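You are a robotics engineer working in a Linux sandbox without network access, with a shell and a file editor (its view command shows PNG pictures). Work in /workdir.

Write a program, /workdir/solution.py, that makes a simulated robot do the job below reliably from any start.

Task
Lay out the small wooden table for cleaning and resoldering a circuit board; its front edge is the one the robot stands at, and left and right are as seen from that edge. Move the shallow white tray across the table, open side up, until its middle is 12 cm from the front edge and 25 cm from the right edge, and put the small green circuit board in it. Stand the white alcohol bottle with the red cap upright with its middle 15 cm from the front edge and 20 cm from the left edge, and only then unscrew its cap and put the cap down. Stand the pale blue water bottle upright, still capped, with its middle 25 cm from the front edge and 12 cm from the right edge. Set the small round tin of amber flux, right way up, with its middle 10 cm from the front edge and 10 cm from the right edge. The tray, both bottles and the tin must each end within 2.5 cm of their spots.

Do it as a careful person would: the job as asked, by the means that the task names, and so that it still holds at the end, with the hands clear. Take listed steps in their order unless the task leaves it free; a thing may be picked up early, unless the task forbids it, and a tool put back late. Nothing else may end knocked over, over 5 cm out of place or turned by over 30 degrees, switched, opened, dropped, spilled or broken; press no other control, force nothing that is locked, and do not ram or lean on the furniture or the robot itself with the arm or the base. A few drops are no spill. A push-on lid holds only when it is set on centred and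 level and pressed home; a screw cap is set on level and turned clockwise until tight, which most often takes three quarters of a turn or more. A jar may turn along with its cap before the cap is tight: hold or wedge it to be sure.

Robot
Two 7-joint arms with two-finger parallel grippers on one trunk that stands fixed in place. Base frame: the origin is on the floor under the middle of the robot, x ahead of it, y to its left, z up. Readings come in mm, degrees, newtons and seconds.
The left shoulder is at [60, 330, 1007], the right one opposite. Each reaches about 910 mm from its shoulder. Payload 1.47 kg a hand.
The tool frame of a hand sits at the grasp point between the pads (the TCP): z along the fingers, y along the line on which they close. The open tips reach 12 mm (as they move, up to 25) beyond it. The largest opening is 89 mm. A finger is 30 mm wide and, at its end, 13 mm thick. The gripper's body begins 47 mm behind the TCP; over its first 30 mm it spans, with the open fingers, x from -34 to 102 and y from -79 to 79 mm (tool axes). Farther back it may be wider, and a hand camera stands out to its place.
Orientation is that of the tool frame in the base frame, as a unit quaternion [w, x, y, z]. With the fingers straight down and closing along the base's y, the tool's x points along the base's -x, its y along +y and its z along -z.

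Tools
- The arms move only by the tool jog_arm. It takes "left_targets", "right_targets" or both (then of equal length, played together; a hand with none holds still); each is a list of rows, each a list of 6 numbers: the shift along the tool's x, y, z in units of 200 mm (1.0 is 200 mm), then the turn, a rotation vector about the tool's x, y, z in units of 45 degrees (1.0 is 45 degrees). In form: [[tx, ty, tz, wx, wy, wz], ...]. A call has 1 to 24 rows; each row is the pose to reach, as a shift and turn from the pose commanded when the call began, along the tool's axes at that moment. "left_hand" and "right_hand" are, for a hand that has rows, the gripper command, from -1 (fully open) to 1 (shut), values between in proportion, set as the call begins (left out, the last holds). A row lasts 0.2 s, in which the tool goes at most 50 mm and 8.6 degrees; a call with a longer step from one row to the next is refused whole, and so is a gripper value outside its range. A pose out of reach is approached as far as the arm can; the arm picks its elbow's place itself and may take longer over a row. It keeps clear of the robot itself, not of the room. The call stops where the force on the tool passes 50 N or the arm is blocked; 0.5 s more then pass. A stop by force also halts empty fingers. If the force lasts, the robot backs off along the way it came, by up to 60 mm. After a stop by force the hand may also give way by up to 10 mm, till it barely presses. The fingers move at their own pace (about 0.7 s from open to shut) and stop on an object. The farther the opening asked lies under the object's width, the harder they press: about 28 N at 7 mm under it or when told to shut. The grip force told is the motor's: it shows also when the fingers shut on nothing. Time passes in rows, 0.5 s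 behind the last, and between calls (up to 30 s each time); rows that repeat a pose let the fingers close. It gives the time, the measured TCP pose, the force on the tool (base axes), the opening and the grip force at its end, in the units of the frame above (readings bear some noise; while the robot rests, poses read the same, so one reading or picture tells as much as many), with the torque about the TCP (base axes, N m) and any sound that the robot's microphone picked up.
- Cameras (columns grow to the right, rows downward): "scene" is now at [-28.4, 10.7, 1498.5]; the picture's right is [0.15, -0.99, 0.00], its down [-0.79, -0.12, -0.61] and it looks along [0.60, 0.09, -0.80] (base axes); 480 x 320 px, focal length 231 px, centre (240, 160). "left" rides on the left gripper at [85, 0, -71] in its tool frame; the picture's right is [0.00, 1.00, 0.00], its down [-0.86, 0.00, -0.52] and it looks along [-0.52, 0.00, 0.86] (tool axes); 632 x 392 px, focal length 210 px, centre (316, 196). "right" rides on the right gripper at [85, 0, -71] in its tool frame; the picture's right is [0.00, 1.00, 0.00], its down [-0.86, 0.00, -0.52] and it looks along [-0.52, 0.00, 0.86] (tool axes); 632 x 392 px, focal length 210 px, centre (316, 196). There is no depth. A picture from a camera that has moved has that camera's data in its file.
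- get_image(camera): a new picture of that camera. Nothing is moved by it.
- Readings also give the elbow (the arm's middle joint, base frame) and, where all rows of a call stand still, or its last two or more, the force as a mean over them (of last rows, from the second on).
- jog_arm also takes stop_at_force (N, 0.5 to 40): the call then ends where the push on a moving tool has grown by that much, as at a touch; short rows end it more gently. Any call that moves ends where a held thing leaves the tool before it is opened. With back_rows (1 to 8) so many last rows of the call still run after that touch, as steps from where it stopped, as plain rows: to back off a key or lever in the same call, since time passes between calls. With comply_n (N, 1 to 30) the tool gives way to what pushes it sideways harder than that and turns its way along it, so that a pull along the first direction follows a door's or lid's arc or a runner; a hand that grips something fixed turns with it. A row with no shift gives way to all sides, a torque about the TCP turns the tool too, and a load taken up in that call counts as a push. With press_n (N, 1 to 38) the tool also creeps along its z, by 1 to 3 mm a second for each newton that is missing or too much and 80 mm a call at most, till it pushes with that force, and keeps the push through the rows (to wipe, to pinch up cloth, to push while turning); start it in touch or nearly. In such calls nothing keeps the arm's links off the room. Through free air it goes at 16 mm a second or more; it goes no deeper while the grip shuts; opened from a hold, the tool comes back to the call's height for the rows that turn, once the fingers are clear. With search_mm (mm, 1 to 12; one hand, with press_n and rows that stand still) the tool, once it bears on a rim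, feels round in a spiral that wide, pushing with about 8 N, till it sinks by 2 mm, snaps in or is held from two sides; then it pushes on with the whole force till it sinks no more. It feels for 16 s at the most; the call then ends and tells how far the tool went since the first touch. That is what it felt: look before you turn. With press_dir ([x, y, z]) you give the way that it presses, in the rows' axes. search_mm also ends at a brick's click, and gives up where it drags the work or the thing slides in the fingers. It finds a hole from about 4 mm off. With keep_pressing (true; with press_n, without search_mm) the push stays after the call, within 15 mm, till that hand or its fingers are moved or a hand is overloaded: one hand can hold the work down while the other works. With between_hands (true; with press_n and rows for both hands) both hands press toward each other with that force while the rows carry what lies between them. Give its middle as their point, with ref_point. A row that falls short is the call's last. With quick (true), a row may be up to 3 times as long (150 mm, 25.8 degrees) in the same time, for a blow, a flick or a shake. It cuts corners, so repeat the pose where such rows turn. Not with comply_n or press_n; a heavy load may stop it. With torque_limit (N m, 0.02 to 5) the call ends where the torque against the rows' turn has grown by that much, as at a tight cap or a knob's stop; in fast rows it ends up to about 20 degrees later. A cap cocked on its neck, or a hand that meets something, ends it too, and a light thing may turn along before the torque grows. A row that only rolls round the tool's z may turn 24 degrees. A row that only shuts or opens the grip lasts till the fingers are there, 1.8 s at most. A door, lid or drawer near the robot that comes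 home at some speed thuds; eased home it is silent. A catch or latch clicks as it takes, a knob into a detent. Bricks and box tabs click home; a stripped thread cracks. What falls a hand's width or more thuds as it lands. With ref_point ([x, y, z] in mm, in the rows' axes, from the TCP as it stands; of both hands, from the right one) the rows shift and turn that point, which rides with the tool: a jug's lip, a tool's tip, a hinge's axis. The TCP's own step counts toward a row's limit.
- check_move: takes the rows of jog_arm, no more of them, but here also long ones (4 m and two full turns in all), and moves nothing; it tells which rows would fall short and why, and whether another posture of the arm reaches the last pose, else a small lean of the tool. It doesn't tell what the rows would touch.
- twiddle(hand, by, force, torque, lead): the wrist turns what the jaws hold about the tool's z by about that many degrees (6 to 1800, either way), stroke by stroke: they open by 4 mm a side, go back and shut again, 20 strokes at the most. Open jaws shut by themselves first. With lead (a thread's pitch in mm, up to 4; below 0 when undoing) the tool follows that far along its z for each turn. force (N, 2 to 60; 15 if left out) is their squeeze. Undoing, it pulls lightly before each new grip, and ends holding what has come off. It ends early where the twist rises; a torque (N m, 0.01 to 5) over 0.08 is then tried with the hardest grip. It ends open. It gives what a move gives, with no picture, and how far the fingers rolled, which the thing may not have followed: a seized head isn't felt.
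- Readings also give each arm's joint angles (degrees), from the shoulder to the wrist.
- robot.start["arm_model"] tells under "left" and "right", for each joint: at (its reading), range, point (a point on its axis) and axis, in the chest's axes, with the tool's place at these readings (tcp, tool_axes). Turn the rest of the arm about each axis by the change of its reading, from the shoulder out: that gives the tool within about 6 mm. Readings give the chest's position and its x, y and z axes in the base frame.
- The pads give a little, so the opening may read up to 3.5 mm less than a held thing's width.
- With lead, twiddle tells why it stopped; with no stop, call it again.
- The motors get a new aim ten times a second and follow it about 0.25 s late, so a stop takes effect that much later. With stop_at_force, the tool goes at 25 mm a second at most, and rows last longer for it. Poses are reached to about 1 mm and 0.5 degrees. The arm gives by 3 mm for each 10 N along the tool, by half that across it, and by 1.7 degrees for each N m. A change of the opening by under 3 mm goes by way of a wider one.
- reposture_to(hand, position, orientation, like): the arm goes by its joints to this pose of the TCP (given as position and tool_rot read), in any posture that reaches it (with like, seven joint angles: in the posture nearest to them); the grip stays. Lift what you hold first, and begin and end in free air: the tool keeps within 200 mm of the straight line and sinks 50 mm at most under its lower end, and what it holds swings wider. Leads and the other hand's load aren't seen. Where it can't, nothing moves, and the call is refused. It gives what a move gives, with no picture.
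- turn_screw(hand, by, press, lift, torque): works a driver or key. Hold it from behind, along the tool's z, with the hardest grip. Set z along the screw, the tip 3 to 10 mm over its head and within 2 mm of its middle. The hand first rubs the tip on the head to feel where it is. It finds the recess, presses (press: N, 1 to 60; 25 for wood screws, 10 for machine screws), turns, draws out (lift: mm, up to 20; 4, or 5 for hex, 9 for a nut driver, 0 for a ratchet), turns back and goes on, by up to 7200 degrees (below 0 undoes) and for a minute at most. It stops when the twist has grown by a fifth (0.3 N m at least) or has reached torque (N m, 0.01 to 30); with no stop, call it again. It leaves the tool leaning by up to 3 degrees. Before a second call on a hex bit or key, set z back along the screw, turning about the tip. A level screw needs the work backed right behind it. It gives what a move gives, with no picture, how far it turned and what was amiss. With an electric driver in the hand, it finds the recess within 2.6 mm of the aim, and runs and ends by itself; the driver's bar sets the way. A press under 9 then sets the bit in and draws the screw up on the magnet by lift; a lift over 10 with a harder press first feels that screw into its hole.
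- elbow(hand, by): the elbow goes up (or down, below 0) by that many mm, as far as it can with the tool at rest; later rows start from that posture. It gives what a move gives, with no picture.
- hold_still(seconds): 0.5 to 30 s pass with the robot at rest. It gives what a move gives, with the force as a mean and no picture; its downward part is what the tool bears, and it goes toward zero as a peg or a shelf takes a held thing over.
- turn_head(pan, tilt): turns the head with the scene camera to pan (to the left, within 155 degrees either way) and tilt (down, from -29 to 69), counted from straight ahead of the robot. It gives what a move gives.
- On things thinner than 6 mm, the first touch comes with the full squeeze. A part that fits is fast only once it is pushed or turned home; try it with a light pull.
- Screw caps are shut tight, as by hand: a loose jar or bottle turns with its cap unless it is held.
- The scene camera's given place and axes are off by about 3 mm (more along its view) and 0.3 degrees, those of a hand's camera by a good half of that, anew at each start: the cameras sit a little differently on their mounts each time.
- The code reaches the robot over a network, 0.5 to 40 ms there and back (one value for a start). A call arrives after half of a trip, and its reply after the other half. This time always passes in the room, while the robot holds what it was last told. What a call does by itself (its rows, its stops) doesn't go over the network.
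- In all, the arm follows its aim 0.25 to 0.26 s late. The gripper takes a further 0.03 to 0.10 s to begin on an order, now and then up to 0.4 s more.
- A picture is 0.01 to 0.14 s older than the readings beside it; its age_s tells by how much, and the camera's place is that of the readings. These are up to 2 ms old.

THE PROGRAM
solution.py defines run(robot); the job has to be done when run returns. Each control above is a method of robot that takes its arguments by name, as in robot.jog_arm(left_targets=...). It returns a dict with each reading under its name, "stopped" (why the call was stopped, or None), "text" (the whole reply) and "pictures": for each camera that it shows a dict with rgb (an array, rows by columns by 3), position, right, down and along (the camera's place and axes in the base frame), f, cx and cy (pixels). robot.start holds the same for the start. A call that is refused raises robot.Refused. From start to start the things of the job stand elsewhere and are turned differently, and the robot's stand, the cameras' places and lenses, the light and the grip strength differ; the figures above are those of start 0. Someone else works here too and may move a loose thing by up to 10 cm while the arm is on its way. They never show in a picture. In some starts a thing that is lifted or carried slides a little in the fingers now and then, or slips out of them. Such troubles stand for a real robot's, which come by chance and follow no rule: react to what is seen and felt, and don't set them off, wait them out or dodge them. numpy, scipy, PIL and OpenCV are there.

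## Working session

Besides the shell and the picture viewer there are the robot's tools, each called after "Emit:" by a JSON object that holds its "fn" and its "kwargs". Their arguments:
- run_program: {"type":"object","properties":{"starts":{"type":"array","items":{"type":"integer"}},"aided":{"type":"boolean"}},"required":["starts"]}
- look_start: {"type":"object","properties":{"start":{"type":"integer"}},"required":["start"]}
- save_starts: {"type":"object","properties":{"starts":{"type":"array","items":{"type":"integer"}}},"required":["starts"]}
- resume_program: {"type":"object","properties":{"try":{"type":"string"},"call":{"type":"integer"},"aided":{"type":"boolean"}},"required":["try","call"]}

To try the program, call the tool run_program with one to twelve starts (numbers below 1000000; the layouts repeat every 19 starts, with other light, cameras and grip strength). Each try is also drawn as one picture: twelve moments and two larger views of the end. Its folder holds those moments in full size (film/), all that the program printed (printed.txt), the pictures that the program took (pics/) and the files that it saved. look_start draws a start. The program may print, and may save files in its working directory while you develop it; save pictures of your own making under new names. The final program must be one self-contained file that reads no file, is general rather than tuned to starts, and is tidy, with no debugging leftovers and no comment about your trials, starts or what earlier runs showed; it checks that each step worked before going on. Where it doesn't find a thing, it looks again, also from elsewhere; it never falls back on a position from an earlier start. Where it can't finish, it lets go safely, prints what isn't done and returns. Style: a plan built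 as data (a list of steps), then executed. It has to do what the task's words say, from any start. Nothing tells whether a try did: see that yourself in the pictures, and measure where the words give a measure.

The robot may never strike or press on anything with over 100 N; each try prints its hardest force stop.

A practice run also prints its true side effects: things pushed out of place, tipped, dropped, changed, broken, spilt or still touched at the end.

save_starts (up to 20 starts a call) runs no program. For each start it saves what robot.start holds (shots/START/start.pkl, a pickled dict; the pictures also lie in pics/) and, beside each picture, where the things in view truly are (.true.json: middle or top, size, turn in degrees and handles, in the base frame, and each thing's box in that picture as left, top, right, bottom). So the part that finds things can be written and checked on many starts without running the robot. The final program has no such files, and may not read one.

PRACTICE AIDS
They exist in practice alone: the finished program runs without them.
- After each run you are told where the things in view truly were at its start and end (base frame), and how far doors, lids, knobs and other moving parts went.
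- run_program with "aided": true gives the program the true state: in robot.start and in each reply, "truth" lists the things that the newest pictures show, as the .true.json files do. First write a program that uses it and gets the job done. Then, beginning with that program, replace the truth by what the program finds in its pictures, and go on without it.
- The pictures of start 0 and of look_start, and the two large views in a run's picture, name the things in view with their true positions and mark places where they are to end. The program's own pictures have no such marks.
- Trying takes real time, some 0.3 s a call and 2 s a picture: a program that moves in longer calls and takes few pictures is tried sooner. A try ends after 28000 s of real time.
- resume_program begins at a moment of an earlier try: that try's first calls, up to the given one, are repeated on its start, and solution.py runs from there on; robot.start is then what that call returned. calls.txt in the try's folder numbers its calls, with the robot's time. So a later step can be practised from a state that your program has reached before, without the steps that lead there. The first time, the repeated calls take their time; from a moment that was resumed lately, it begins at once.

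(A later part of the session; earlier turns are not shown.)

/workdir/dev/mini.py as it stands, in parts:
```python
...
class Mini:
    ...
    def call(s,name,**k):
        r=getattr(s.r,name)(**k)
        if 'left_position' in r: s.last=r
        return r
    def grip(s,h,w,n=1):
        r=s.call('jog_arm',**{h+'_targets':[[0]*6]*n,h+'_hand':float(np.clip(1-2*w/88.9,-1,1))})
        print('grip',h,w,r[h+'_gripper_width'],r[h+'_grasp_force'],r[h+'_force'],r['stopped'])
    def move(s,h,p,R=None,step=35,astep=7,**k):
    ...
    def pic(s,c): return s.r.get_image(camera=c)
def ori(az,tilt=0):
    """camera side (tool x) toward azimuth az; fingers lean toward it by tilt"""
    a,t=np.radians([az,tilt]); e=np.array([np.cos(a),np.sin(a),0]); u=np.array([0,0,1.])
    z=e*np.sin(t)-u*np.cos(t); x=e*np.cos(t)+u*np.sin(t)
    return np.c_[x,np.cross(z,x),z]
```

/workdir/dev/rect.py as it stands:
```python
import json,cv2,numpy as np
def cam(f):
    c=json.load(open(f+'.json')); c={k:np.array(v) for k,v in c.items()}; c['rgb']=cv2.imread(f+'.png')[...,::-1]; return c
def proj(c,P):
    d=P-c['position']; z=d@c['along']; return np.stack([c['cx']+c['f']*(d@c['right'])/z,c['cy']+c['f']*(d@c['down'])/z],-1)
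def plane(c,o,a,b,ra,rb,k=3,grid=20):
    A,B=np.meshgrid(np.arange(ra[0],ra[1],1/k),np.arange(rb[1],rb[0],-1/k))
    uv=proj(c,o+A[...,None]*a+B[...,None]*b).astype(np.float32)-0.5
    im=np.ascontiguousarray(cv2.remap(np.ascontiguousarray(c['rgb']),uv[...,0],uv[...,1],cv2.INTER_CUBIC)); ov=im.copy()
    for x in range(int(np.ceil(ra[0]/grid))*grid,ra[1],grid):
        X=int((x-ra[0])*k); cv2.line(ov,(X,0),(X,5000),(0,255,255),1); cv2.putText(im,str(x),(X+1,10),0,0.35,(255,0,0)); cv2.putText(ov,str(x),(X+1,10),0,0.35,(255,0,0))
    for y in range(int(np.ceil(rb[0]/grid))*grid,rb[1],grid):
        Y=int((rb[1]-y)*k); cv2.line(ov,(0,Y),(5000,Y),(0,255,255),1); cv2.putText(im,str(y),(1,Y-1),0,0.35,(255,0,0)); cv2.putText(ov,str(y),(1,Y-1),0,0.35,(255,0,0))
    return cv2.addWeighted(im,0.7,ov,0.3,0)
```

View /workdir/view/a.png

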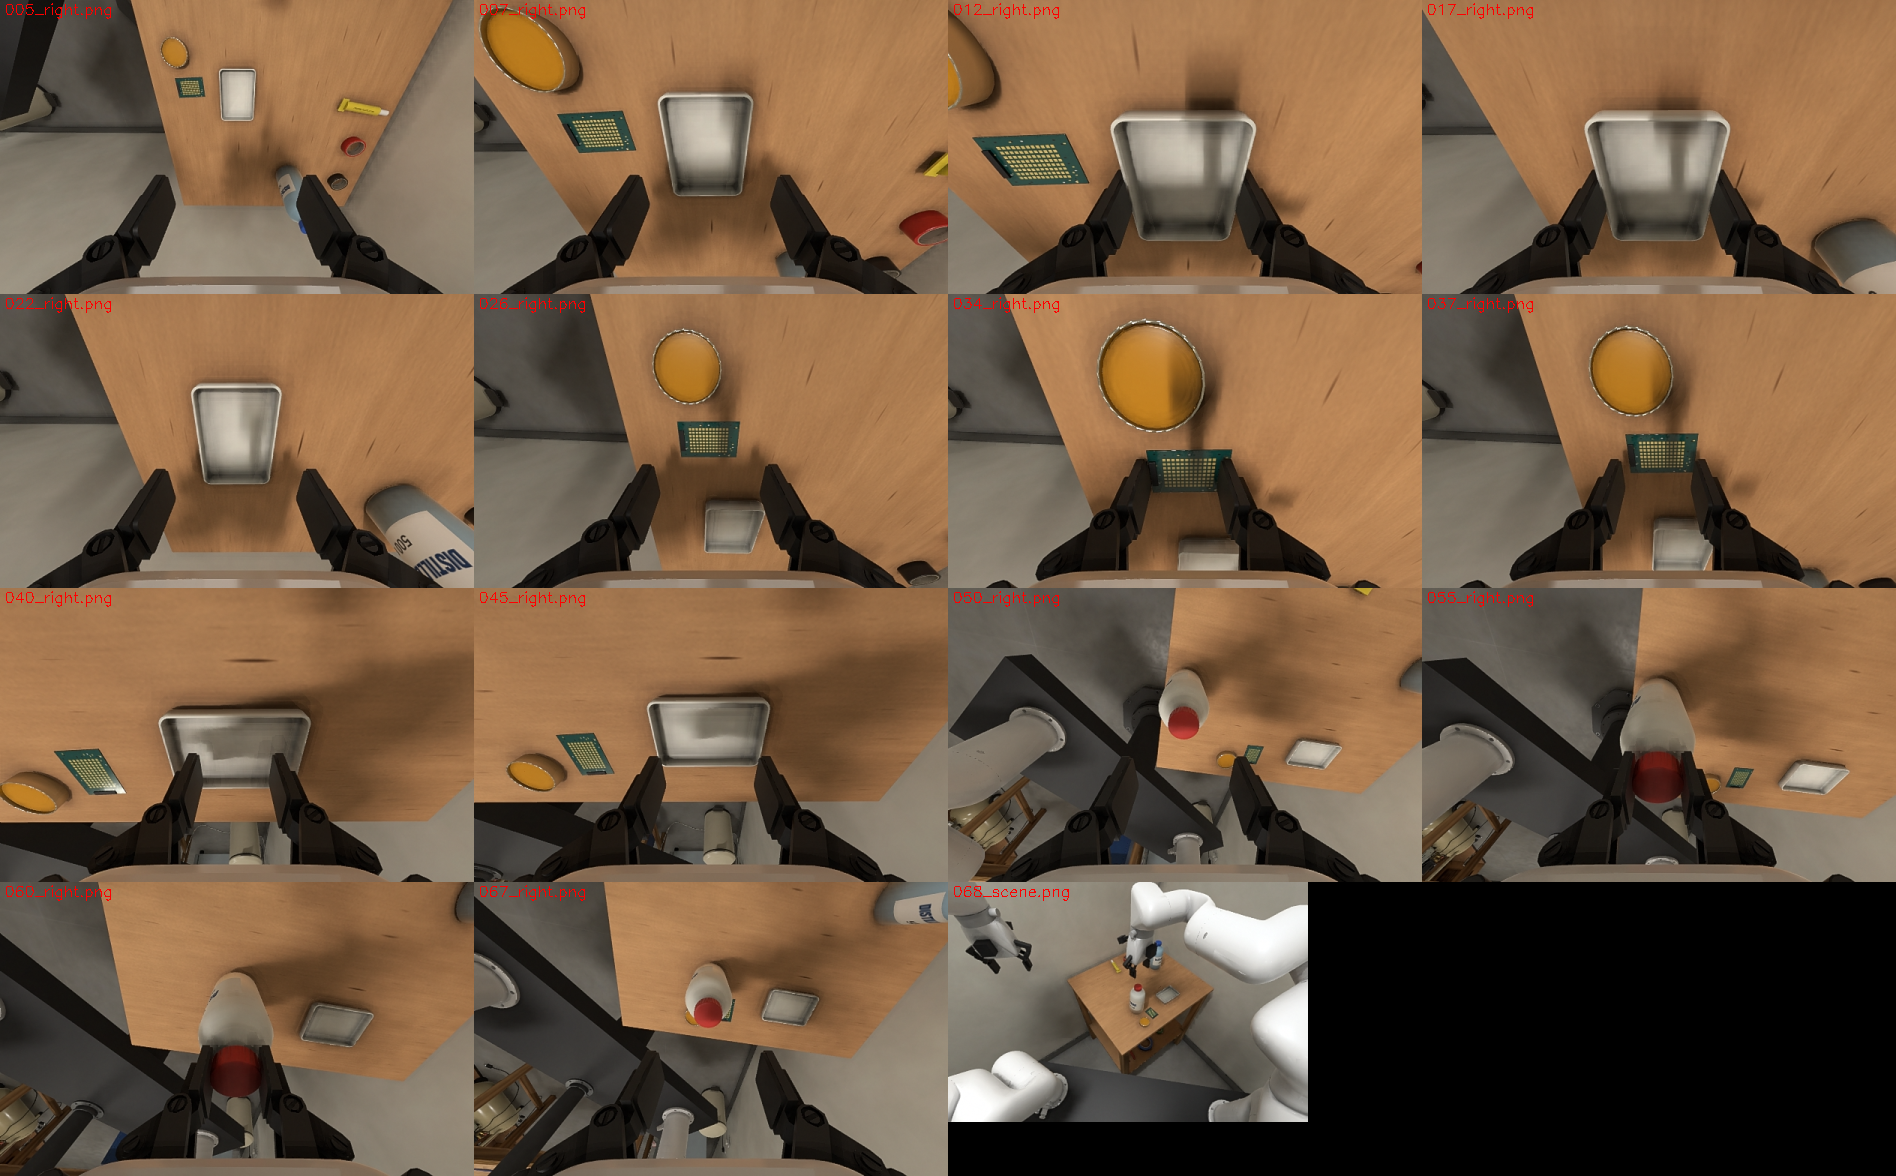

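```bash
cd /workdir; sed -i "s/r\['stopped'\],\[l for l in.*/str(r['stopped'])[:60])/" dev/mini.py; cat dev/mini.py > dev/head.py; cat >> dev/head.py <<'E'
T=Rot.from_euler('z',-45,degrees=True).as_matrix(); O=np.array([658,50,760.])-T@[320,280,0]
def tip(w): return 12+np.sqrt(55**2-(w/2-9)**2)-42
def setup(robot):
    global m,go,look,still
    m=Mini(robot)
    def go(h,p,az,tilt=0,**k): return m.move(h,O+T@np.array(p,float),T@ori(az,tilt),**k)
    def look(c,*names):
        r=m.pic(c); out={}
        for t in r['truth']:
            if 'centre' in t and t['name'] in names: 
                print('   TRUE',t['name'],np.round(T.T@(np.array(t['centre'])-O)),t['yaw']+45,t['tilt']); out[t['name']]=(T.T@(np.array(t['centre'])-O),t['yaw']+45)
        return out
    def still():
        r=m.call('hold_still',seconds=0.5); print('   mean',r.get('right_mean force'),r.get('left_mean force'),r['right_gripper_width'],r['right_moment'],'z',r['right_position'][2]-760)
E
cp dev/head.py solution.py; cat >> solution.py <<'E'
def run(robot):
    setup(robot); R='right'; B='bare logic board'
    m.move('left',[380,300,1130],ori(-70)); m.move('left',[330,430,1130],ori(15))
    go(R,[246,83,300],180)
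    go(R,[246,83,70],180)
    for across,mode,val in [(60,'press',3),(60,'press',8),(60,'fix',0),(60,'fix',2),(42,'press',3),(42,'press',8),(42,'fix',0),(42,'fix',2)]:
        print('=====',across,mode,val)
        p,yaw=look(R,B)[B]; az=(yaw+(90 if across==60 else 0)-45)%180+45
        w=across+14; m.grip(R,w)
        go(R,[*p[:2],tip(w)+8],az); still(); go(R,[*p[:2],tip(w)-5],az,stop_at_force=3); still()
        if mode=='press':
            r=m.call('jog_arm',right_targets=[[0]*6]*3,press_n=val); print(r['right_position'][2]-760,r['right_force'])
            r=m.call('jog_arm',right_targets=[[0]*6]*5,right_hand=1-2*(across-8)/88.9,press_n=val); print(r['right_position'][2]-760,r['right_force'],r['right_gripper_width'],r['right_grasp_force'])
        else:
            if val: m.call('jog_arm',right_targets=[[0,0,-val/200,0,0,0]])
            m.grip(R,across-8)
        still(); go(R,[*p[:2],50],az); still(); look(R,B)
        go(R,[*p[:2],15],az,stop_at_force=3); m.grip(R,w); go(R,[*p[:2],70],az)
E
```

```text
(no output)
```

Emit:
{"fn": "run_program", "kwargs": {"starts": [0], "aided": true}}

```text
start 0: the program ran to its end; ended at 127 s after 122 calls; force stops 0; side effects: none; picture: runs/006_start0/film.png
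truly, at the start (base frame, mm): parts tray middle [551.0, 25.0, 768.0], turned -45.0 degrees; side table top [629.0, -177.0, 760.0], turned -45.0 degrees; bare logic board middle [466.0, -37.0, 761.0], turned -132.0 degrees; alcohol bottle middle [424.0, 212.0, 846.0], turned -45.0 degrees; side table middle [658.0, 50.0, 380.0], turned -45.0 degrees; distilled water bottle middle [819.0, -31.0, 846.0], turned 63.0 degrees; flux tin middle [407.0, -3.0, 767.0], turned 176.0 degrees; lid middle [424.0, 212.0, 927.0], turned -45.0 degrees
truly, at the end (base frame, mm): parts tray middle [553.0, 27.0, 768.0], turned -45.0 degrees; side table top [629.0, -177.0, 760.0], turned -45.0 degrees; bare logic board middle [487.0, -24.0, 761.0], turned -131.0 degrees; alcohol bottle middle [424.0, 212.0, 846.0], turned -45.0 degrees; side table middle [658.0, 50.0, 380.0], turned -45.0 degrees; distilled water bottle middle [819.0, -31.0, 846.0], turned 63.0 degrees; flux tin middle [407.0, -3.0, 767.0], turned 176.0 degrees; lid middle [424.0, 212.0, 927.0], turned -45.0 degrees; lid middle [819.0, -31.0, 927.0], turned 63.0 degrees; glue tube middle [776.0, 211.0, 770.0], turned 35.0 degrees; tape roll middle [856.0, 149.0, 770.0], turned -45.0 degrees
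6, 0.17, 0.05] 56.2 [-0.02, 0.01, 0.02] z 29.299999999999955
move right [485. -23. 777.] err [0.7 0.3 5.2] 0.2 J [49.7, 26.6, -14.5, 115.4, 10.5, 39.2, -20.7] F [0.1, -0.7, 0.4] w 56.2 stopped in row 2 (right hand): the force on the tool changed
   mean [-0.02, -0.18, 0.8] [-0.22, 0.04, -0.17] 56.2 [0.0, -0.03, -0.04] z 21.799999999999955
grip right 34 34.6 0.0 [0.2, -0.7, 6.3] None
   mean [0.05, -0.48, 5.94] [0.01, 0.09, 0.0] 34.6 [-0.05, 0.01, -0.01] z 25.200000000000045
move right [485. -23. 810.] err [-2.1 -1.2 -2.6] 0.2 J [50.2, 23.1, -15.1, 115.8, 9.0, 42.2, -19.7] F [-0.3, -0.4, -0.3] w 34.6 None
   mean [-0.05, -0.04, -0.08] [-0.39, 0.08, 0.01] 34.6 [-0.01, -0.03, 0.01] z 47.5
   TRUE bare logic board [251. 106.   1.] -86.0 0
move right [485. -23. 775.] err [-0.7  0.7 10.8] 0.5 J [49.8, 26.1, -14.5, 115.3, 9.5, 40.0, -19.3] F [-0.3, -0.3, 0.0] w 34.6 stopped in row 1 (right hand): the force on the tool changed
grip right 56 56.5 0.1 [0.2, -0.1, 0.2] None
move right [485. -23. 830.] err [-0.1  1.4 -1.5] 0.3 J [49.9, 21.2, -14.9, 114.4, 7.8, 45.3, -18.7] F [0.6, 0.5, -0.1] w 56.5 None
===== 42 fix 2
   TRUE bare logic board [251. 106.   1.] -86.0 0
grip right 56 56.5 0.0 [-0.1, -0.1, 0.5] None
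move right [486. -24. 790.] err [ 0.4 -0.9 -0.8] 0.3 J [48.7, 25.4, -13.7, 115.8, 9.2, 39.5, -20.0] F [0.6, -0.5, 0.1] w 56.5 None
   mean [0.03, 0.13, -0.14] [0.0, 0.24, -0.16] 56.5 [0.02, -0.03, 0.02] z 29.100000000000023
move right [486. -24. 777.] err [-0.7 -0.8  5.2] 0.1 J [48.5, 26.3, -13.4, 115.8, 9.5, 39.0, -20.0] F [-0.8, 0.2, 1.0] w 56.5 stopped in row 2 (right hand): the force on the tool changed
   mean [-0.27, -0.35, 0.82] [0.08, -0.12, 0.03] 56.5 [-0.05, -0.05, -0.02] z 21.799999999999955
grip right 34 33.2 0.0 [0.4, -0.5, 3.4] None
   mean [0.37, -0.43, 3.95] [-0.03, 0.03, -0.05] 33.2 [-0.01, 0.0, -0.02] z 25.399999999999977
move right [486. -24. 810.] err [-0.9 -1.2 -2.2] 0.1 J [48.8, 23.1, -13.9, 115.4, 8.2, 42.3, -19.2] F [-0.4, 0.4, 0.2] w 33.9 None
   mean [-0.04, 0.07, 0.06] [0.11, 0.16, 0.12] 33.9 [0.01, 0.01, -0.01] z 47.700000000000045
   TRUE bare logic board [251. 107.   1.] -86.0 0
move right [486. -24. 775.] err [ 0.6 -0.8 10.6] 0.1 J [48.0, 25.9, -13.0, 115.5, 9.0, 39.5, -19.8] F [0.5, 1.0, 1.2] w 33.9 stopped in row 1 (right hand): the force on the tool changed
grip right 56 56.5 0.0 [-0.4, 0.3, 0.3] None
move right [486. -24. 830.] err [0.3 0.3 1.1] 0.1 J [48.5, 20.8, -13.7, 114.4, 6.9, 45.5, -18.2] F [0.4, 0.4, 0.1] w 56.5 None
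```

```bash
cd /workdir; sed -e 's/J \[[^]]*\]//' runs/006_start0/printed.txt | grep -v "^move" | cut -c1-130
```

```text
===== 60 press 3
   TRUE bare logic board [246.  83.   1.] -87.0 0
grip right 74 74.2 0.1 [0.2, 0.3, -0.2] None
   mean [-0.08, 0.19, 0.04] [0.15, 0.25, -0.06] 74.2 [0.03, -0.03, 0.03] z 26.0
   mean [0.62, 0.04, 0.69] [-0.18, 0.34, -0.04] 74.2 [0.02, -0.04, -0.01] z 17.600000000000023
17.399999999999977 [-1.8, -0.9, 4.5]
23.399999999999977 [-1.1, -1.0, 3.9] 51.5 1.6
   mean [-0.55, -0.87, 4.25] [0.03, 0.02, -0.13] 51.5 [0.06, -0.07, 0.0] z 23.399999999999977
   mean [0.06, -0.35, 0.08] [-0.05, -0.03, 0.08] 51.9 [0.02, -0.02, 0.01] z 40.799999999999955
   TRUE bare logic board [245.  86.   1.] -87.0 0
grip right 74 74.2 0.1 [0.4, 0.4, 0.6] None
===== 60 press 8
   TRUE bare logic board [245.  88.   1.] -87.0 0
grip right 74 74.2 0.0 [0.0, 0.3, -0.5] None
   mean [0.09, -0.08, -0.21] [-0.15, -0.08, -0.05] 74.2 [-0.03, -0.02, 0.01] z 27.600000000000023
   mean [-0.42, 0.09, 0.82] [-0.02, -0.09, 0.0] 74.2 [-0.01, 0.04, 0.01] z 17.5
17.100000000000023 [-3.3, -1.9, 9.5]
22.799999999999955 [-0.4, -1.1, 7.2] 53.5 4.9
   mean [-0.04, -1.71, 6.92] [0.06, 0.03, 0.0] 53.5 [0.04, -0.03, 0.0] z 22.799999999999955
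   mean [-0.18, -0.04, -0.1] [-0.26, 0.23, -0.09] 51.5 [-0.02, 0.0, -0.03] z 39.60000000000002
   TRUE bare logic board [245.  92.   1.] -87.0 0
grip right 74 73.5 0.0 [0.0, -0.3, -0.4] None
===== 60 fix 0
   TRUE bare logic board [246.  93.   1.] -87.0 0
grip right 74 73.5 0.1 [-0.2, -0.2, 1.0] None
   mean [-0.13, -0.22, 0.06] [-0.23, -0.07, -0.1] 73.5 [-0.02, -0.01, -0.01] z 25.799999999999955
   mean [-0.16, -0.87, 1.07] [-0.12, 0.1, 0.04] 73.5 [0.05, -0.01, -0.01] z 17.799999999999955
grip right 52 52.5 2.0 [-0.6, -0.8, 8.5] None
   mean [-0.87, -0.94, 8.52] [0.13, 0.02, 0.24] 51.9 [0.03, -0.04, -0.02] z 22.899999999999977
   mean [0.32, -0.01, 0.14] [-0.12, 0.14, 0.09] 51.5 [0.02, -0.03, 0.01] z 44.700000000000045
   TRUE bare logic board [246.  98.   1.] -87.0 0
grip right 74 73.7 0.2 [0.1, -0.2, -0.5] None
===== 60 fix 2
   TRUE bare logic board [246. 100.   1.] -87.0 0
grip right 74 73.7 0.0 [-0.3, -0.6, 0.3] None
   mean [-0.1, 0.1, 0.2] [-0.03, 0.12, -0.28] 73.7 [-0.01, 0.0, -0.04] z 27.0
   mean [0.39, -0.09, 0.68] [0.04, -0.37, -0.06] 73.7 [-0.04, 0.0, -0.02] z 17.600000000000023
grip right 52 52.2 0.9 [-0.3, 0.0, 5.1] None
   mean [-0.01, -0.16, 4.6] [0.15, 0.22, -0.15] 52.2 [0.05, -0.08, 0.01] z 22.899999999999977
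   mean [0.02, 0.07, -0.01] [-0.16, 0.13, 0.33] 51.7 [-0.01, 0.03, 0.0] z 46.299999999999955
   TRUE bare logic board [244. 105.   1.] -86.0 0
grip right 74 73.6 0.1 [0.0, 0.1, -0.1] None
===== 42 press 3
   TRUE bare logic board [244. 105.   1.] -86.0 0
grip right 56 55.6 0.0 [0.9, -0.4, -0.6] None
   mean [0.27, -0.27, 0.09] [0.01, -0.23, 0.12] 55.6 [0.01, 0.03, 0.01] z 30.100000000000023
   mean [-0.03, 0.09, 0.42] [0.01, -0.03, 0.02] 55.6 [-0.03, 0.01, -0.03] z 22.0
22.0 [-1.5, -1.9, 4.1]
25.5 [-0.3, 0.1, 2.7] 34.6 0.3
   mean [-0.03, -0.18, 2.81] [0.0, -0.14, 0.14] 34.6 [-0.01, 0.01, -0.01] z 25.5
   mean [0.22, 0.01, 0.07] [0.09, -0.07, 0.04] 33.9 [0.03, 0.0, -0.01] z 48.700000000000045
   TRUE bare logic board [245. 105.   1.] -86.0 0
grip right 56 55.9 0.0 [0.3, 0.7, 0.4] None
===== 42 press 8
   TRUE bare logic board [246. 105.   1.] -86.0 0
grip right 56 55.9 0.0 [-0.1, 0.5, 0.2] None
   mean [-0.02, -0.2, 0.11] [-0.13, 0.14, 0.1] 55.9 [0.03, 0.0, -0.01] z 29.5
   mean [0.23, -0.07, 0.07] [0.26, -0.1, 0.13] 55.9 [0.01, -0.03, -0.01] z 22.100000000000023
21.799999999999955 [-3.8, -3.6, 10.5]
25.5 [0.2, 0.2, 7.5] 32.4 3.3
   mean [0.44, 0.94, 7.69] [0.03, -0.23, 0.06] 32.4 [-0.03, 0.09, 0.0] z 25.5
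   mean [0.19, 0.11, 0.1] [-0.11, -0.13, 0.11] 34.4 [0.02, 0.0, 0.01] z 36.200000000000045
   TRUE bare logic board [249. 105.   1.] -86.0 0
grip right 56 56.2 0.1 [0.4, 0.5, 0.1] None
===== 42 fix 0
   TRUE bare logic board [249. 106.   1.] -86.0 0
grip right 56 56.2 0.0 [0.4, 0.3, -0.5] None
   mean [-0.06, 0.02, 0.04] [-0.06, 0.17, 0.05] 56.2 [-0.02, 0.01, 0.02] z 29.299999999999955
   mean [-0.02, -0.18, 0.8] [-0.22, 0.04, -0.17] 56.2 [0.0, -0.03, -0.04] z 21.799999999999955
grip right 34 34.6 0.0 [0.2, -0.7, 6.3] None
   mean [0.05, -0.48, 5.94] [0.01, 0.09, 0.0] 34.6 [-0.05, 0.01, -0.01] z 25.200000000000045
   mean [-0.05, -0.04, -0.08] [-0.39, 0.08, 0.01] 34.6 [-0.01, -0.03, 0.01] z 47.5
   TRUE bare logic board [251. 106.   1.] -86.0 0
grip right 56 56.5 0.1 [0.2, -0.1, 0.2] None
===== 42 fix 2
   TRUE bare logic board [251. 106.   1.] -86.0 0
grip right 56 56.5 0.0 [-0.1, -0.1, 0.5] None
   mean [0.03, 0.13, -0.14] [0.0, 0.24, -0.16] 56.5 [0.02, -0.03, 0.02] z 29.100000000000023
   mean [-0.27, -0.35, 0.82] [0.08, -0.12, 0.03] 56.5 [-0.05, -0.05, -0.02] z 21.799999999999955
grip right 34 33.2 0.0 [0.4, -0.5, 3.4] None
   mean [0.37, -0.43, 3.95] [-0.03, 0.03, -0.05] 33.2 [-0.01, 0.0, -0.02] z 25.399999999999977
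   mean [-0.04, 0.07, 0.06] [0.11, 0.16, 0.12] 33.9 [0.01, 0.01, -0.01] z 47.700000000000045
   TRUE bare logic board [251. 107.   1.] -86.0 0
grip right 56 56.5 0.0 [-0.4, 0.3, 0.3] None
```

```bash
cd /workdir; python3 -c "
import cv2,numpy as np
a=cv2.imread('runs/005_start0/pics/034_right.png')[190:290,230:400]; b=cv2.imread('runs/005_start0/pics/012_right.png')[160:260,20:190]
cv2.imwrite('view/a.png',cv2.resize(np.hstack([a,b]),None,fx=5,fy=5,interpolation=cv2.INTER_CUBIC)**1)
"
cp dev/head.py solution.py; cat >> solution.py <<'E'
def run(robot):
    setup(robot); R='right'; B='bare logic board'
    m.move('left',[380,300,1130],ori(-70)); m.move('left',[330,430,1130],ori(15))
    go(R,[246,83,300],180)
    go(R,[246,83,70],180)
    for across,under,val in [(60,1,4),(60,2,4),(60,3,4),(60,4,10),(42,1,4),(42,2,4),(42,3,4),(42,4,10)]:
        print('=====',across,under,val)
        p,yaw=look(R,B)[B]; az=(yaw+(90 if across==60 else 0)-45)%180+45
        w=across+10; m.grip(R,w)
        go(R,[*p[:2],tip(w)+8],az); still(); go(R,[*p[:2],tip(w)-5],az,stop_at_force=3)
        r=m.call('jog_arm',right_targets=[[0]*6]*3,press_n=val); print(r['right_position'][2]-760,r['right_force'])
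        r=m.call('jog_arm',right_targets=[[0]*6]*5,right_hand=1-2*(across-under)/88.9,press_n=val); print(r['right_position'][2]-760,r['right_force'],r['right_gripper_width'],r['right_grasp_force'])
        go(R,[*p[:2],50],az); still(); print(m.last['right_grasp_force']); look(R,B)
        go(R,[*p[:2],15],az,stop_at_force=3); m.grip(R,w); go(R,[*p[:2],70],az)
E
```

```text
(no output)
```

Emit:
{"fn": "run_program", "kwargs": {"starts": [0], "aided": true}}

```text
start 0: the program ran to its end; ended at 116 s after 108 calls; force stops 0; side effects: none; picture: runs/007_start0/film.png
truly, at the start (base frame, mm): parts tray middle [551.0, 25.0, 768.0], turned -45.0 degrees; side table top [629.0, -177.0, 760.0], turned -45.0 degrees; bare logic board middle [466.0, -37.0, 761.0], turned -132.0 degrees; alcohol bottle middle [424.0, 212.0, 846.0], turned -45.0 degrees; side table middle [658.0, 50.0, 380.0], turned -45.0 degrees; distilled water bottle middle [819.0, -31.0, 846.0], turned 63.0 degrees; flux tin middle [407.0, -3.0, 767.0], turned 176.0 degrees; lid middle [424.0, 212.0, 927.0], turned -45.0 degrees
truly, at the end (base frame, mm): parts tray middle [551.0, 25.0, 768.0], turned -45.0 degrees; side table top [629.0, -177.0, 760.0], turned -45.0 degrees; bare logic board middle [508.0, -117.0, 761.0], turned -124.0 degrees; alcohol bottle middle [424.0, 212.0, 846.0], turned -45.0 degrees; side table middle [658.0, 50.0, 380.0], turned -45.0 degrees; distilled water bottle middle [819.0, -31.0, 846.0], turned 63.0 degrees; flux tin middle [407.0, -3.0, 767.0], turned 176.0 degrees; lid middle [424.0, 212.0, 927.0], turned -45.0 degrees; lid middle [819.0, -31.0, 927.0], turned 63.0 degrees; glue tube middle [776.0, 211.0, 770.0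], turned 35.0 degrees; tape roll middle [856.0, 149.0, 770.0], turned -45.0 degrees
== 42 3 4
   TRUE bare logic board [325.  53.   1.] -79.0 0
grip right 52 52.0 0.2 [-0.2, -0.5, 0.4] None
move right [ 501. -114.  790.] err [0.2 1.  0.9] 0.2 J [41.1, 20.3, -15.1, 123.5, 8.6, 37.1, -36.0] F [-0.4, 0.4, 0.2] w 52.0 None
   mean [-0.01, 0.05, 0.01] [0.32, -0.02, 0.11] 52.0 [0.01, 0.03, 0.03] z 31.299999999999955
move right [ 501. -114.  777.] err [ 0.7 -0.4  5.2] 0.2 J [40.6, 21.4, -14.7, 123.5, 9.1, 35.9, -36.5] F [1.0, -0.6, 0.9] w 52.0 stopped in row 2 (right hand): the force on the tool changed
22.399999999999977 [0.5, -0.6, 5.0]
24.600000000000023 [1.0, 0.9, 3.2] 39.6 1.5
move right [ 501. -114.  810.] err [-0.2 -0.1 -2.3] 0.1 J [41.0, 18.1, -15.2, 123.3, 7.4, 39.3, -35.3] F [0.7, 0.5, 0.5] w 39.2 None
   mean [-0.06, -0.08, 0.01] [0.12, -0.13, -0.07] 39.2 [0.02, 0.0, -0.05] z 47.200000000000045
0.1
   TRUE bare logic board [326.  52.   1.] -79.0 0
move right [ 501. -114.  775.] err [-0.7  0.  10.1] 0.2 J [40.3, 20.8, -14.2, 123.8, 8.5, 36.1, -36.0] F [-0.5, 0.0, 0.5] w 39.2 stopped in row 1 (right hand): the force on the tool changed
grip right 52 52.2 0.1 [0.3, -1.1, -0.4] None
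move right [ 501. -114.  830.] err [0.5 0.1 0.4] 0.3 J [40.6, 15.6, -15.1, 122.1, 6.0, 43.1, -34.4] F [0.6, -0.2, -0.2] w 52.2 None
===== 42 4 10
   TRUE bare logic board [326.  53.   1.] -79.0 0
grip right 52 52.2 0.1 [0.9, 0.2, -0.2] None
move right [ 502. -115.  790.] err [ 0.3 -0.1 -0.2] 0.1 J [39.5, 20.5, -13.8, 123.3, 7.9, 37.1, -35.8] F [-0.2, 0.1, 0.1] w 52.2 None
   mean [0.11, 0.14, -0.02] [-0.1, 0.03, -0.36] 52.2 [0.02, 0.01, -0.02] z 30.299999999999955
move right [ 502. -115.  777.] err [-0.1 -0.2  5.2] 0.1 J [39.3, 21.3, -13.4, 123.5, 8.2, 36.0, -36.0] F [0.3, -0.3, 0.8] w 52.2 stopped in row 2 (right hand): the force on the tool changed
22.299999999999955 [-3.8, -2.6, 10.9]
25.399999999999977 [-0.1, 0.0, -0.2] 38.5 0.1
move right [ 502. -115.  810.] err [-1.2  0.4 -0.4] 0.4 J [39.6, 17.5, -13.8, 123.6, 6.7, 39.2, -34.8] F [-1.2, 0.3, -0.1] w 38.5 None
   mean [0.01, 0.13, -0.12] [-0.07, -0.23, 0.08] 38.5 [0.02, -0.02, 0.01] z 49.5
0.1
   TRUE bare logic board [331.  54.   1.] -79.0 0
move right [ 502. -115.  775.] err [-0.8 -0.3 10.6] 0.3 J [38.7, 20.8, -12.9, 123.6, 8.0, 36.5, -35.8] F [-0.2, 0.2, 0.5] w 38.5 stopped in row 1 (right hand): the force on the tool changed
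grip right 52 52.1 0.0 [1.2, 0.0, 0.6] None
move right [ 502. -115.  830.] err [-0.4  0.7  1. ] 0.3 J [39.5, 15.4, -13.8, 122.3, 4.9, 42.9, -33.4] F [0.0, -0.1, -0.1] w 52.1 None
```

```bash
cd /workdir; sed -e 's/J \[[^]]*\]//' runs/007_start0/printed.txt | grep -v -E "^(move|grip)" | cut -c1-130
```

```text
===== 60 1 4
   TRUE bare logic board [246.  83.   1.] -87.0 0
   mean [-0.06, 0.0, 0.05] [0.06, -0.3, -0.05] 70.1 [-0.01, 0.02, 0.0] z 27.600000000000023
18.600000000000023 [-1.5, -1.3, 4.2]
21.799999999999955 [-0.3, -0.4, 0.1] 59.7 0.1
   mean [-0.19, 0.01, 0.17] [0.06, 0.04, 0.03] 58.7 [-0.01, 0.01, 0.02] z 48.299999999999955
0.0
   TRUE bare logic board [326.  45.   1.] -79.0 0
===== 60 2 4
   TRUE bare logic board [326.  45.   1.] -79.0 0
   mean [-0.17, 0.05, 0.19] [0.07, 0.11, -0.05] 69.9 [0.02, 0.02, -0.01] z 28.399999999999977
18.700000000000045 [-1.0, 0.5, 3.8]
23.200000000000045 [-1.4, -0.5, -0.4] 58.4 0.1
   mean [0.12, -0.08, 0.05] [-0.2, -0.22, 0.24] 58.4 [-0.01, -0.02, -0.02] z 50.60000000000002
0.0
   TRUE bare logic board [326.  48.   1.] -79.0 0
===== 60 3 4
   TRUE bare logic board [326.  48.   1.] -79.0 0
   mean [0.01, -0.09, -0.13] [0.14, 0.3, 0.23] 69.3 [0.0, 0.0, 0.04] z 27.299999999999955
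18.700000000000045 [-1.5, -0.4, 4.8]
21.899999999999977 [-0.3, -1.1, 5.7] 57.8 2.4
   mean [-0.02, 0.03, 0.05] [-0.22, -0.07, 0.14] 56.8 [-0.01, -0.01, -0.02] z 40.10000000000002
0.1
   TRUE bare logic board [325.  49.   1.] -79.0 0
===== 60 4 10
   TRUE bare logic board [325.  49.   1.] -79.0 0
   mean [0.11, -0.04, -0.07] [-0.08, -0.02, -0.06] 69.6 [0.02, -0.01, -0.02] z 26.200000000000045
18.299999999999955 [-2.1, 1.1, 9.3]
21.899999999999977 [-1.5, -1.0, 9.5] 57.4 5.8
   mean [0.0, -0.12, 0.03] [0.04, -0.29, -0.01] 55.2 [0.0, -0.01, 0.02] z 35.89999999999998
0.1
   TRUE bare logic board [325.  52.   1.] -79.0 0
===== 42 1 4
   TRUE bare logic board [325.  52.   1.] -79.0 0
   mean [0.16, -0.23, 0.2] [-0.08, -0.12, -0.01] 51.9 [0.0, 0.01, 0.0] z 32.0
22.700000000000045 [-1.0, -0.8, 3.7]
23.899999999999977 [-0.9, 0.9, 3.8] 42.0 0.4
   mean [0.24, 0.05, 0.05] [0.03, 0.14, -0.13] 42.0 [-0.01, 0.01, -0.02] z 47.39999999999998
0.0
   TRUE bare logic board [324.  51.   1.] -79.0 0
===== 42 2 4
   TRUE bare logic board [324.  53.   1.] -79.0 0
   mean [0.01, -0.24, -0.13] [0.08, 0.07, 0.3] 52.4 [-0.01, 0.03, 0.01] z 31.200000000000045
22.299999999999955 [-1.3, -0.2, 4.1]
24.200000000000045 [1.1, -0.8, 4.1] 40.4 1.3
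   mean [0.06, 0.17, 0.13] [0.09, -0.01, 0.16] 40.1 [0.03, -0.03, -0.01] z 48.299999999999955
0.1
   TRUE bare logic board [324.  52.   1.] -79.0 0
===== 42 3 4
   TRUE bare logic board [325.  53.   1.] -79.0 0
   mean [-0.01, 0.05, 0.01] [0.32, -0.02, 0.11] 52.0 [0.01, 0.03, 0.03] z 31.299999999999955
22.399999999999977 [0.5, -0.6, 5.0]
24.600000000000023 [1.0, 0.9, 3.2] 39.6 1.5
   mean [-0.06, -0.08, 0.01] [0.12, -0.13, -0.07] 39.2 [0.02, 0.0, -0.05] z 47.200000000000045
0.1
   TRUE bare logic board [326.  52.   1.] -79.0 0
===== 42 4 10
   TRUE bare logic board [326.  53.   1.] -79.0 0
   mean [0.11, 0.14, -0.02] [-0.1, 0.03, -0.36] 52.2 [0.02, 0.01, -0.02] z 30.299999999999955
22.299999999999955 [-3.8, -2.6, 10.9]
25.399999999999977 [-0.1, 0.0, -0.2] 38.5 0.1
   mean [0.01, 0.13, -0.12] [-0.07, -0.23, 0.08] 38.5 [0.02, -0.02, 0.01] z 49.5
0.1
   TRUE bare logic board [331.  54.   1.] -79.0 0
```

View /workdir/view/a.png

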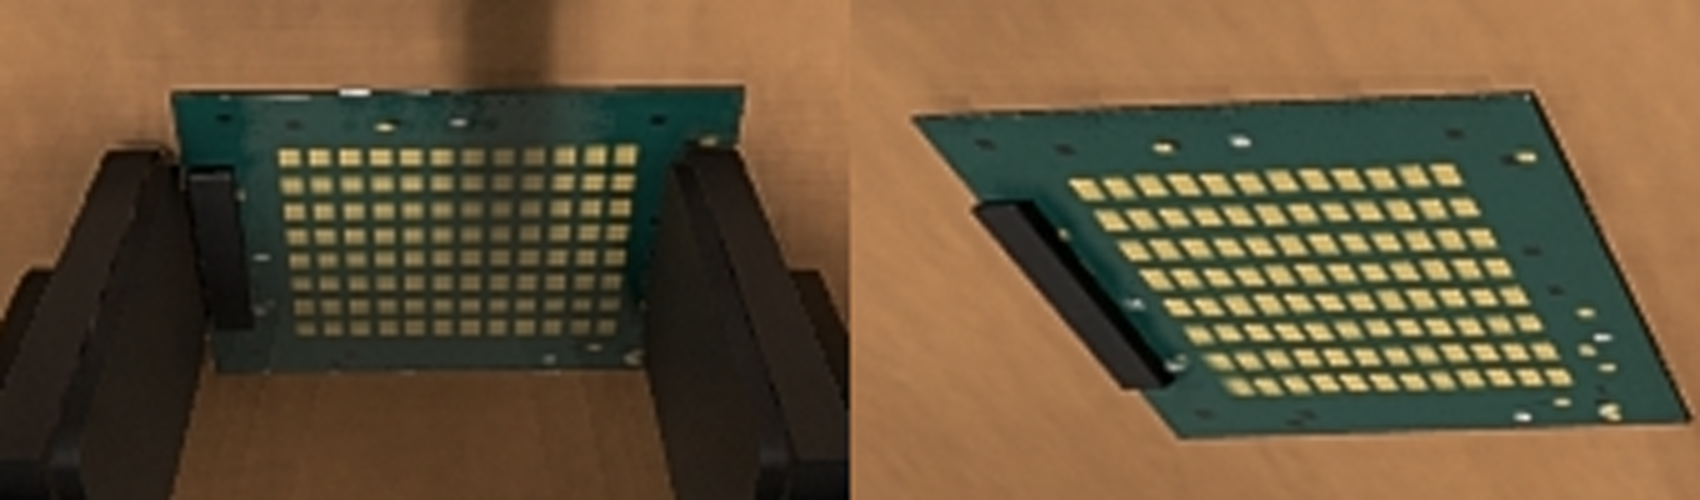

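```bash
cd /workdir/dev; python3 - <<'E'
from rect import *
a=np.radians(-132); ex=np.array([np.cos(a),np.sin(a),0]); ey=np.array([-ex[1],ex[0],0])
ims=[plane(cam('../runs/005_start0/pics/'+n),np.array([466,-37,z]),ex,ey,(-40,40),(-30,30),7,5) for n in ['012_right','026_right','007_right'] for z in (761,763)]
cv2.imwrite('../view/a.png',np.vstack([np.hstack(ims[0::2]),np.hstack(ims[1::2])])[...,::-1])
E
cd ..; cp dev/head.py solution.py; cat >> solution.py <<'E'
def run(robot):
    setup(robot); R='right'; B='bare logic board'
    m.move('left',[380,300,1130],ori(-70)); m.move('left',[330,430,1130],ori(15))
    go(R,[246,83,300],180)
    go(R,[246,83,70],180)
    for across,under,val,tilt,off in [(60,3,4,10,0),(60,3,4,25,0),(60,3,4,45,0),(42,3,4,10,0),(42,3,4,25,0),(42,3,4,45,0),(22,4,3,0,24),(22,4,3,25,26)]:
        print('=====',across,under,val,tilt,off)
        p,yaw=look(R,B)[B]; az=(yaw+(90 if across==60 else 0)-45)%180+45
        e=np.array([np.cos(np.radians(yaw)),np.sin(np.radians(yaw)),0]); p=p*[1,1,0]+off*e
        w=across+10; m.grip(R,w)
        c=p-ori(az,tilt)@[-14*(tilt>0),0,tip(across)]
        go(R,c+[0,0,40],az,tilt)
        go(R,c+[0,0,6],az,tilt); still(); go(R,c-[0,0,10],az,tilt,stop_at_force=3)
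        d=list(ori(az,tilt).T@[0,0,-1.])
        r=m.call('jog_arm',right_targets=[[0]*6]*3,press_n=val,press_dir=d); print(r['right_position'][2]-760-c[2],r['right_force'])
        r=m.call('jog_arm',right_targets=[[0]*6]*5,right_hand=1-2*(across-under)/88.9,press_n=val,press_dir=d); print(r['right_position'][2]-760-c[2],r['right_force'],r['right_gripper_width'],r['right_grasp_force'])
        go(R,c+[0,0,30],az,tilt); still(); print(m.last['right_grasp_force']); look(R,B)
        go(R,c-[0,0,10],az,tilt,stop_at_force=3); m.grip(R,w); go(R,c+[0,0,50],az,tilt)
E
```

```text
(no output)
```

Emit:
{"fn": "run_program", "kwargs": {"starts": [0], "aided": true}}

```text
start 0: the program ran to its end; ended at 128 s after 116 calls; force stops 0; side effects: none; picture: runs/008_start0/film.png
truly, at the start (base frame, mm): parts tray middle [551.0, 25.0, 768.0], turned -45.0 degrees; side table top [629.0, -177.0, 760.0], turned -45.0 degrees; bare logic board middle [466.0, -37.0, 761.0], turned -132.0 degrees; alcohol bottle middle [424.0, 212.0, 846.0], turned -45.0 degrees; side table middle [658.0, 50.0, 380.0], turned -45.0 degrees; distilled water bottle middle [819.0, -31.0, 846.0], turned 63.0 degrees; flux tin middle [407.0, -3.0, 767.0], turned 176.0 degrees; lid middle [424.0, 212.0, 927.0], turned -45.0 degrees
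truly, at the end (base frame, mm): parts tray middle [551.0, 25.0, 768.0], turned -45.0 degrees; side table top [629.0, -177.0, 760.0], turned -45.0 degrees; bare logic board middle [465.0, -36.0, 761.0], turned -130.0 degrees; alcohol bottle middle [424.0, 212.0, 846.0], turned -45.0 degrees; side table middle [658.0, 50.0, 380.0], turned -45.0 degrees; distilled water bottle middle [819.0, -31.0, 846.0], turned 63.0 degrees; flux tin middle [407.0, -3.0, 767.0], turned 176.0 degrees; lid middle [424.0, 212.0, 927.0], turned -45.0 degrees; lid middle [819.0, -31.0, 927.0], turned 63.0 degrees; glue tube middle [776.0, 211.0, 770.0], turned 35.0 degrees
ight [447. -55. 791.] err [-0.   0.4  0.3] 0.4 J [46.8, 17.6, -11.4, 127.0, 6.3, 36.1, -17.0] F [0.2, -0.6, 0.6] w 31.5 None
   mean [-0.13, -0.05, 0.11] [0.14, -0.04, 0.0] 31.5 [0.01, -0.01, 0.02] z 31.700000000000045
move right [447. -55. 775.] err [-0.   0.7 10.8] 0.4 J [46.7, 18.3, -11.2, 127.1, 6.5, 35.2, -17.1] F [0.2, -0.5, 0.0] w 31.5 stopped in row 1 (right hand): the force on the tool changed
0.6363756653548478 [0.0, -0.6, 4.0]
2.8363756653547796 [-0.2, 0.9, 3.9] 17.9 0.5
move right [447. -55. 815.] err [-0.5  0.6 -1.6] 0.3 J [47.1, 14.7, -11.7, 126.6, 4.8, 39.2, -15.7] F [-0.7, -0.4, 0.4] w 17.9 None
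   mean [-0.02, 0.1, 0.14] [0.04, -0.17, -0.31] 17.9 [-0.02, -0.03, 0.0] z 53.10000000000002
0.1
   TRUE bare logic board [244.  81.   1.] -87.0 0
move right [447. -55. 775.] err [-0.4 -1.  12.9] 0.3 J [46.3, 17.9, -10.9, 127.3, 5.8, 35.5, -16.6] F [0.3, 0.2, 0.5] w 17.9 stopped in row 2 (right hand): the force on the tool changed
grip right 32 31.6 0.0 [0.3, 0.3, 0.1] None
move right [447. -55. 835.] err [-0.4  0.   0.3] 0.2 J [46.6, 11.8, -11.4, 126.1, 3.5, 42.3, -15.0] F [0.1, -0.4, 0.1] w 32.2 None
===== 22 4 3 25 26
   TRUE bare logic board [244.  81.   1.] -87.0 0
grip right 32 32.2 0.1 [-1.0, -0.5, 0.0] None
move right [448. -55. 829.] err [0.5 0.6 0.2] 0.3 J [38.5, 6.3, 1.1, 144.9, 40.3, 5.0, -47.8] F [0.0, 0.7, -0.6] w 32.2 None
move right [448. -55. 795.] err [ 0.5 -1.6 -0.9] 0.3 J [30.7, 13.1, 11.1, 142.0, 57.8, 0.7, -64.6] F [-0.1, -0.1, 0.1] w 31.6 None
   mean [-0.02, 0.1, 0.11] [-0.33, 0.0, -0.15] 32.0 [-0.01, 0.04, -0.01] z 33.89999999999998
move right [448. -55. 779.] err [ 0.5 -0.8 11.1] 0.1 J [29.7, 14.0, 12.4, 141.6, 59.3, 0.0, -66.1] F [-0.7, -0.1, 0.9] w 32.0 stopped in row 1 (right hand): the force on the tool changed
0.7586172084836313 [-0.6, -0.4, 4.3]
1.4586172084836768 [-1.1, -0.5, 3.7] 23.5 17.0
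move right [448. -55. 819.] err [ 0.1 -0.8 -1.3] 0.4 J [37.1, 8.3, 3.0, 144.0, 46.7, 4.5, -54.1] F [-0.2, 0.1, -0.7] w 23.8 None
   mean [0.15, -0.04, -0.09] [0.12, -0.08, -0.2] 23.8 [-0.03, 0.01, -0.03] z 57.10000000000002
16.8
   TRUE bare logic board [244.  82.  28.] -85.0 0
move right [448. -55. 779.] err [ 0.7 -0.8 11.4] 0.4 J [31.6, 13.8, 10.4, 141.6, 58.2, 0.5, -65.2] F [0.0, 0.0, 0.9] w 23.8 stopped in row 2 (right hand): the force on the tool changed
grip right 32 32.0 0.1 [0.0, 0.4, 0.4] None
move right [448. -55. 839.] err [-1.   0.1 -0.1] 0.1 J [40.6, 4.2, -1.9, 145.4, 36.3, 7.0, -44.4] F [-0.1, -0.4, 0.3] w 32.0 None
```

```bash
cd /workdir; sed -e 's/J \[[^]]*\]//' runs/008_start0/printed.txt | grep -v -E "^(move|grip|   mean)" | cut -c1-130
```

```text
===== 60 3 4 10 0
   TRUE bare logic board [246.  83.   1.] -87.0 0
-2.0476336012116967 [-0.7, 0.0, 3.5]
0.6523663987883488 [-0.1, -0.7, 3.8] 58.9 4.7
4.5
   TRUE bare logic board [245.  82.  29.] -87.0 0
===== 60 3 4 25 0
   TRUE bare logic board [246.  82.   1.] -87.0 0
-1.797820268556091 [-1.3, -0.6, 4.2]
0.8021797314439318 [0.0, -0.5, 3.6] 59.3 4.4
4.5
   TRUE bare logic board [244.  82.  30.] -87.0 0
===== 60 3 4 45 0
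   TRUE bare logic board [244.  83.   1.] -87.0 0
-0.7306930122381168 [-2.0, 0.6, 3.6]
1.0693069877619514 [1.1, -0.4, 5.8] 59.2 4.4
4.3
   TRUE bare logic board [244.  83.  28.] -87.0 0
===== 42 3 4 10 0
   TRUE bare logic board [244.  83.   1.] -87.0 0
-1.2463464372339423 [-2.1, -2.3, 6.1]
0.6536535627660349 [0.6, 0.0, 4.7] 40.7 3.6
3.3
   TRUE bare logic board [244.  81.  29.] -86.0 0
===== 42 3 4 25 0
   TRUE bare logic board [244.  81.   1.] -86.0 0
-0.6734450330931772 [-1.1, -1.2, 4.3]
0.6265549669067774 [-1.1, 0.0, 4.8] 41.4 5.5
4.5
   TRUE bare logic board [245.  81.  29.] -86.0 0
===== 42 3 4 45 0
   TRUE bare logic board [244.  81.   1.] -86.0 0
-0.24021092971195657 [-0.1, -1.3, 4.9]
0.9597890702880889 [-1.9, 0.7, 4.2] 41.1 4.8
4.6
   TRUE bare logic board [246.  81.  28.] -87.0 1
===== 22 4 3 0 24
   TRUE bare logic board [244.  81.   1.] -87.0 0
0.6363756653548478 [0.0, -0.6, 4.0]
2.8363756653547796 [-0.2, 0.9, 3.9] 17.9 0.5
0.1
   TRUE bare logic board [244.  81.   1.] -87.0 0
===== 22 4 3 25 26
   TRUE bare logic board [244.  81.   1.] -87.0 0
0.7586172084836313 [-0.6, -0.4, 4.3]
1.4586172084836768 [-1.1, -0.5, 3.7] 23.5 17.0
16.8
   TRUE bare logic board [244.  82.  28.] -85.0 0
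```

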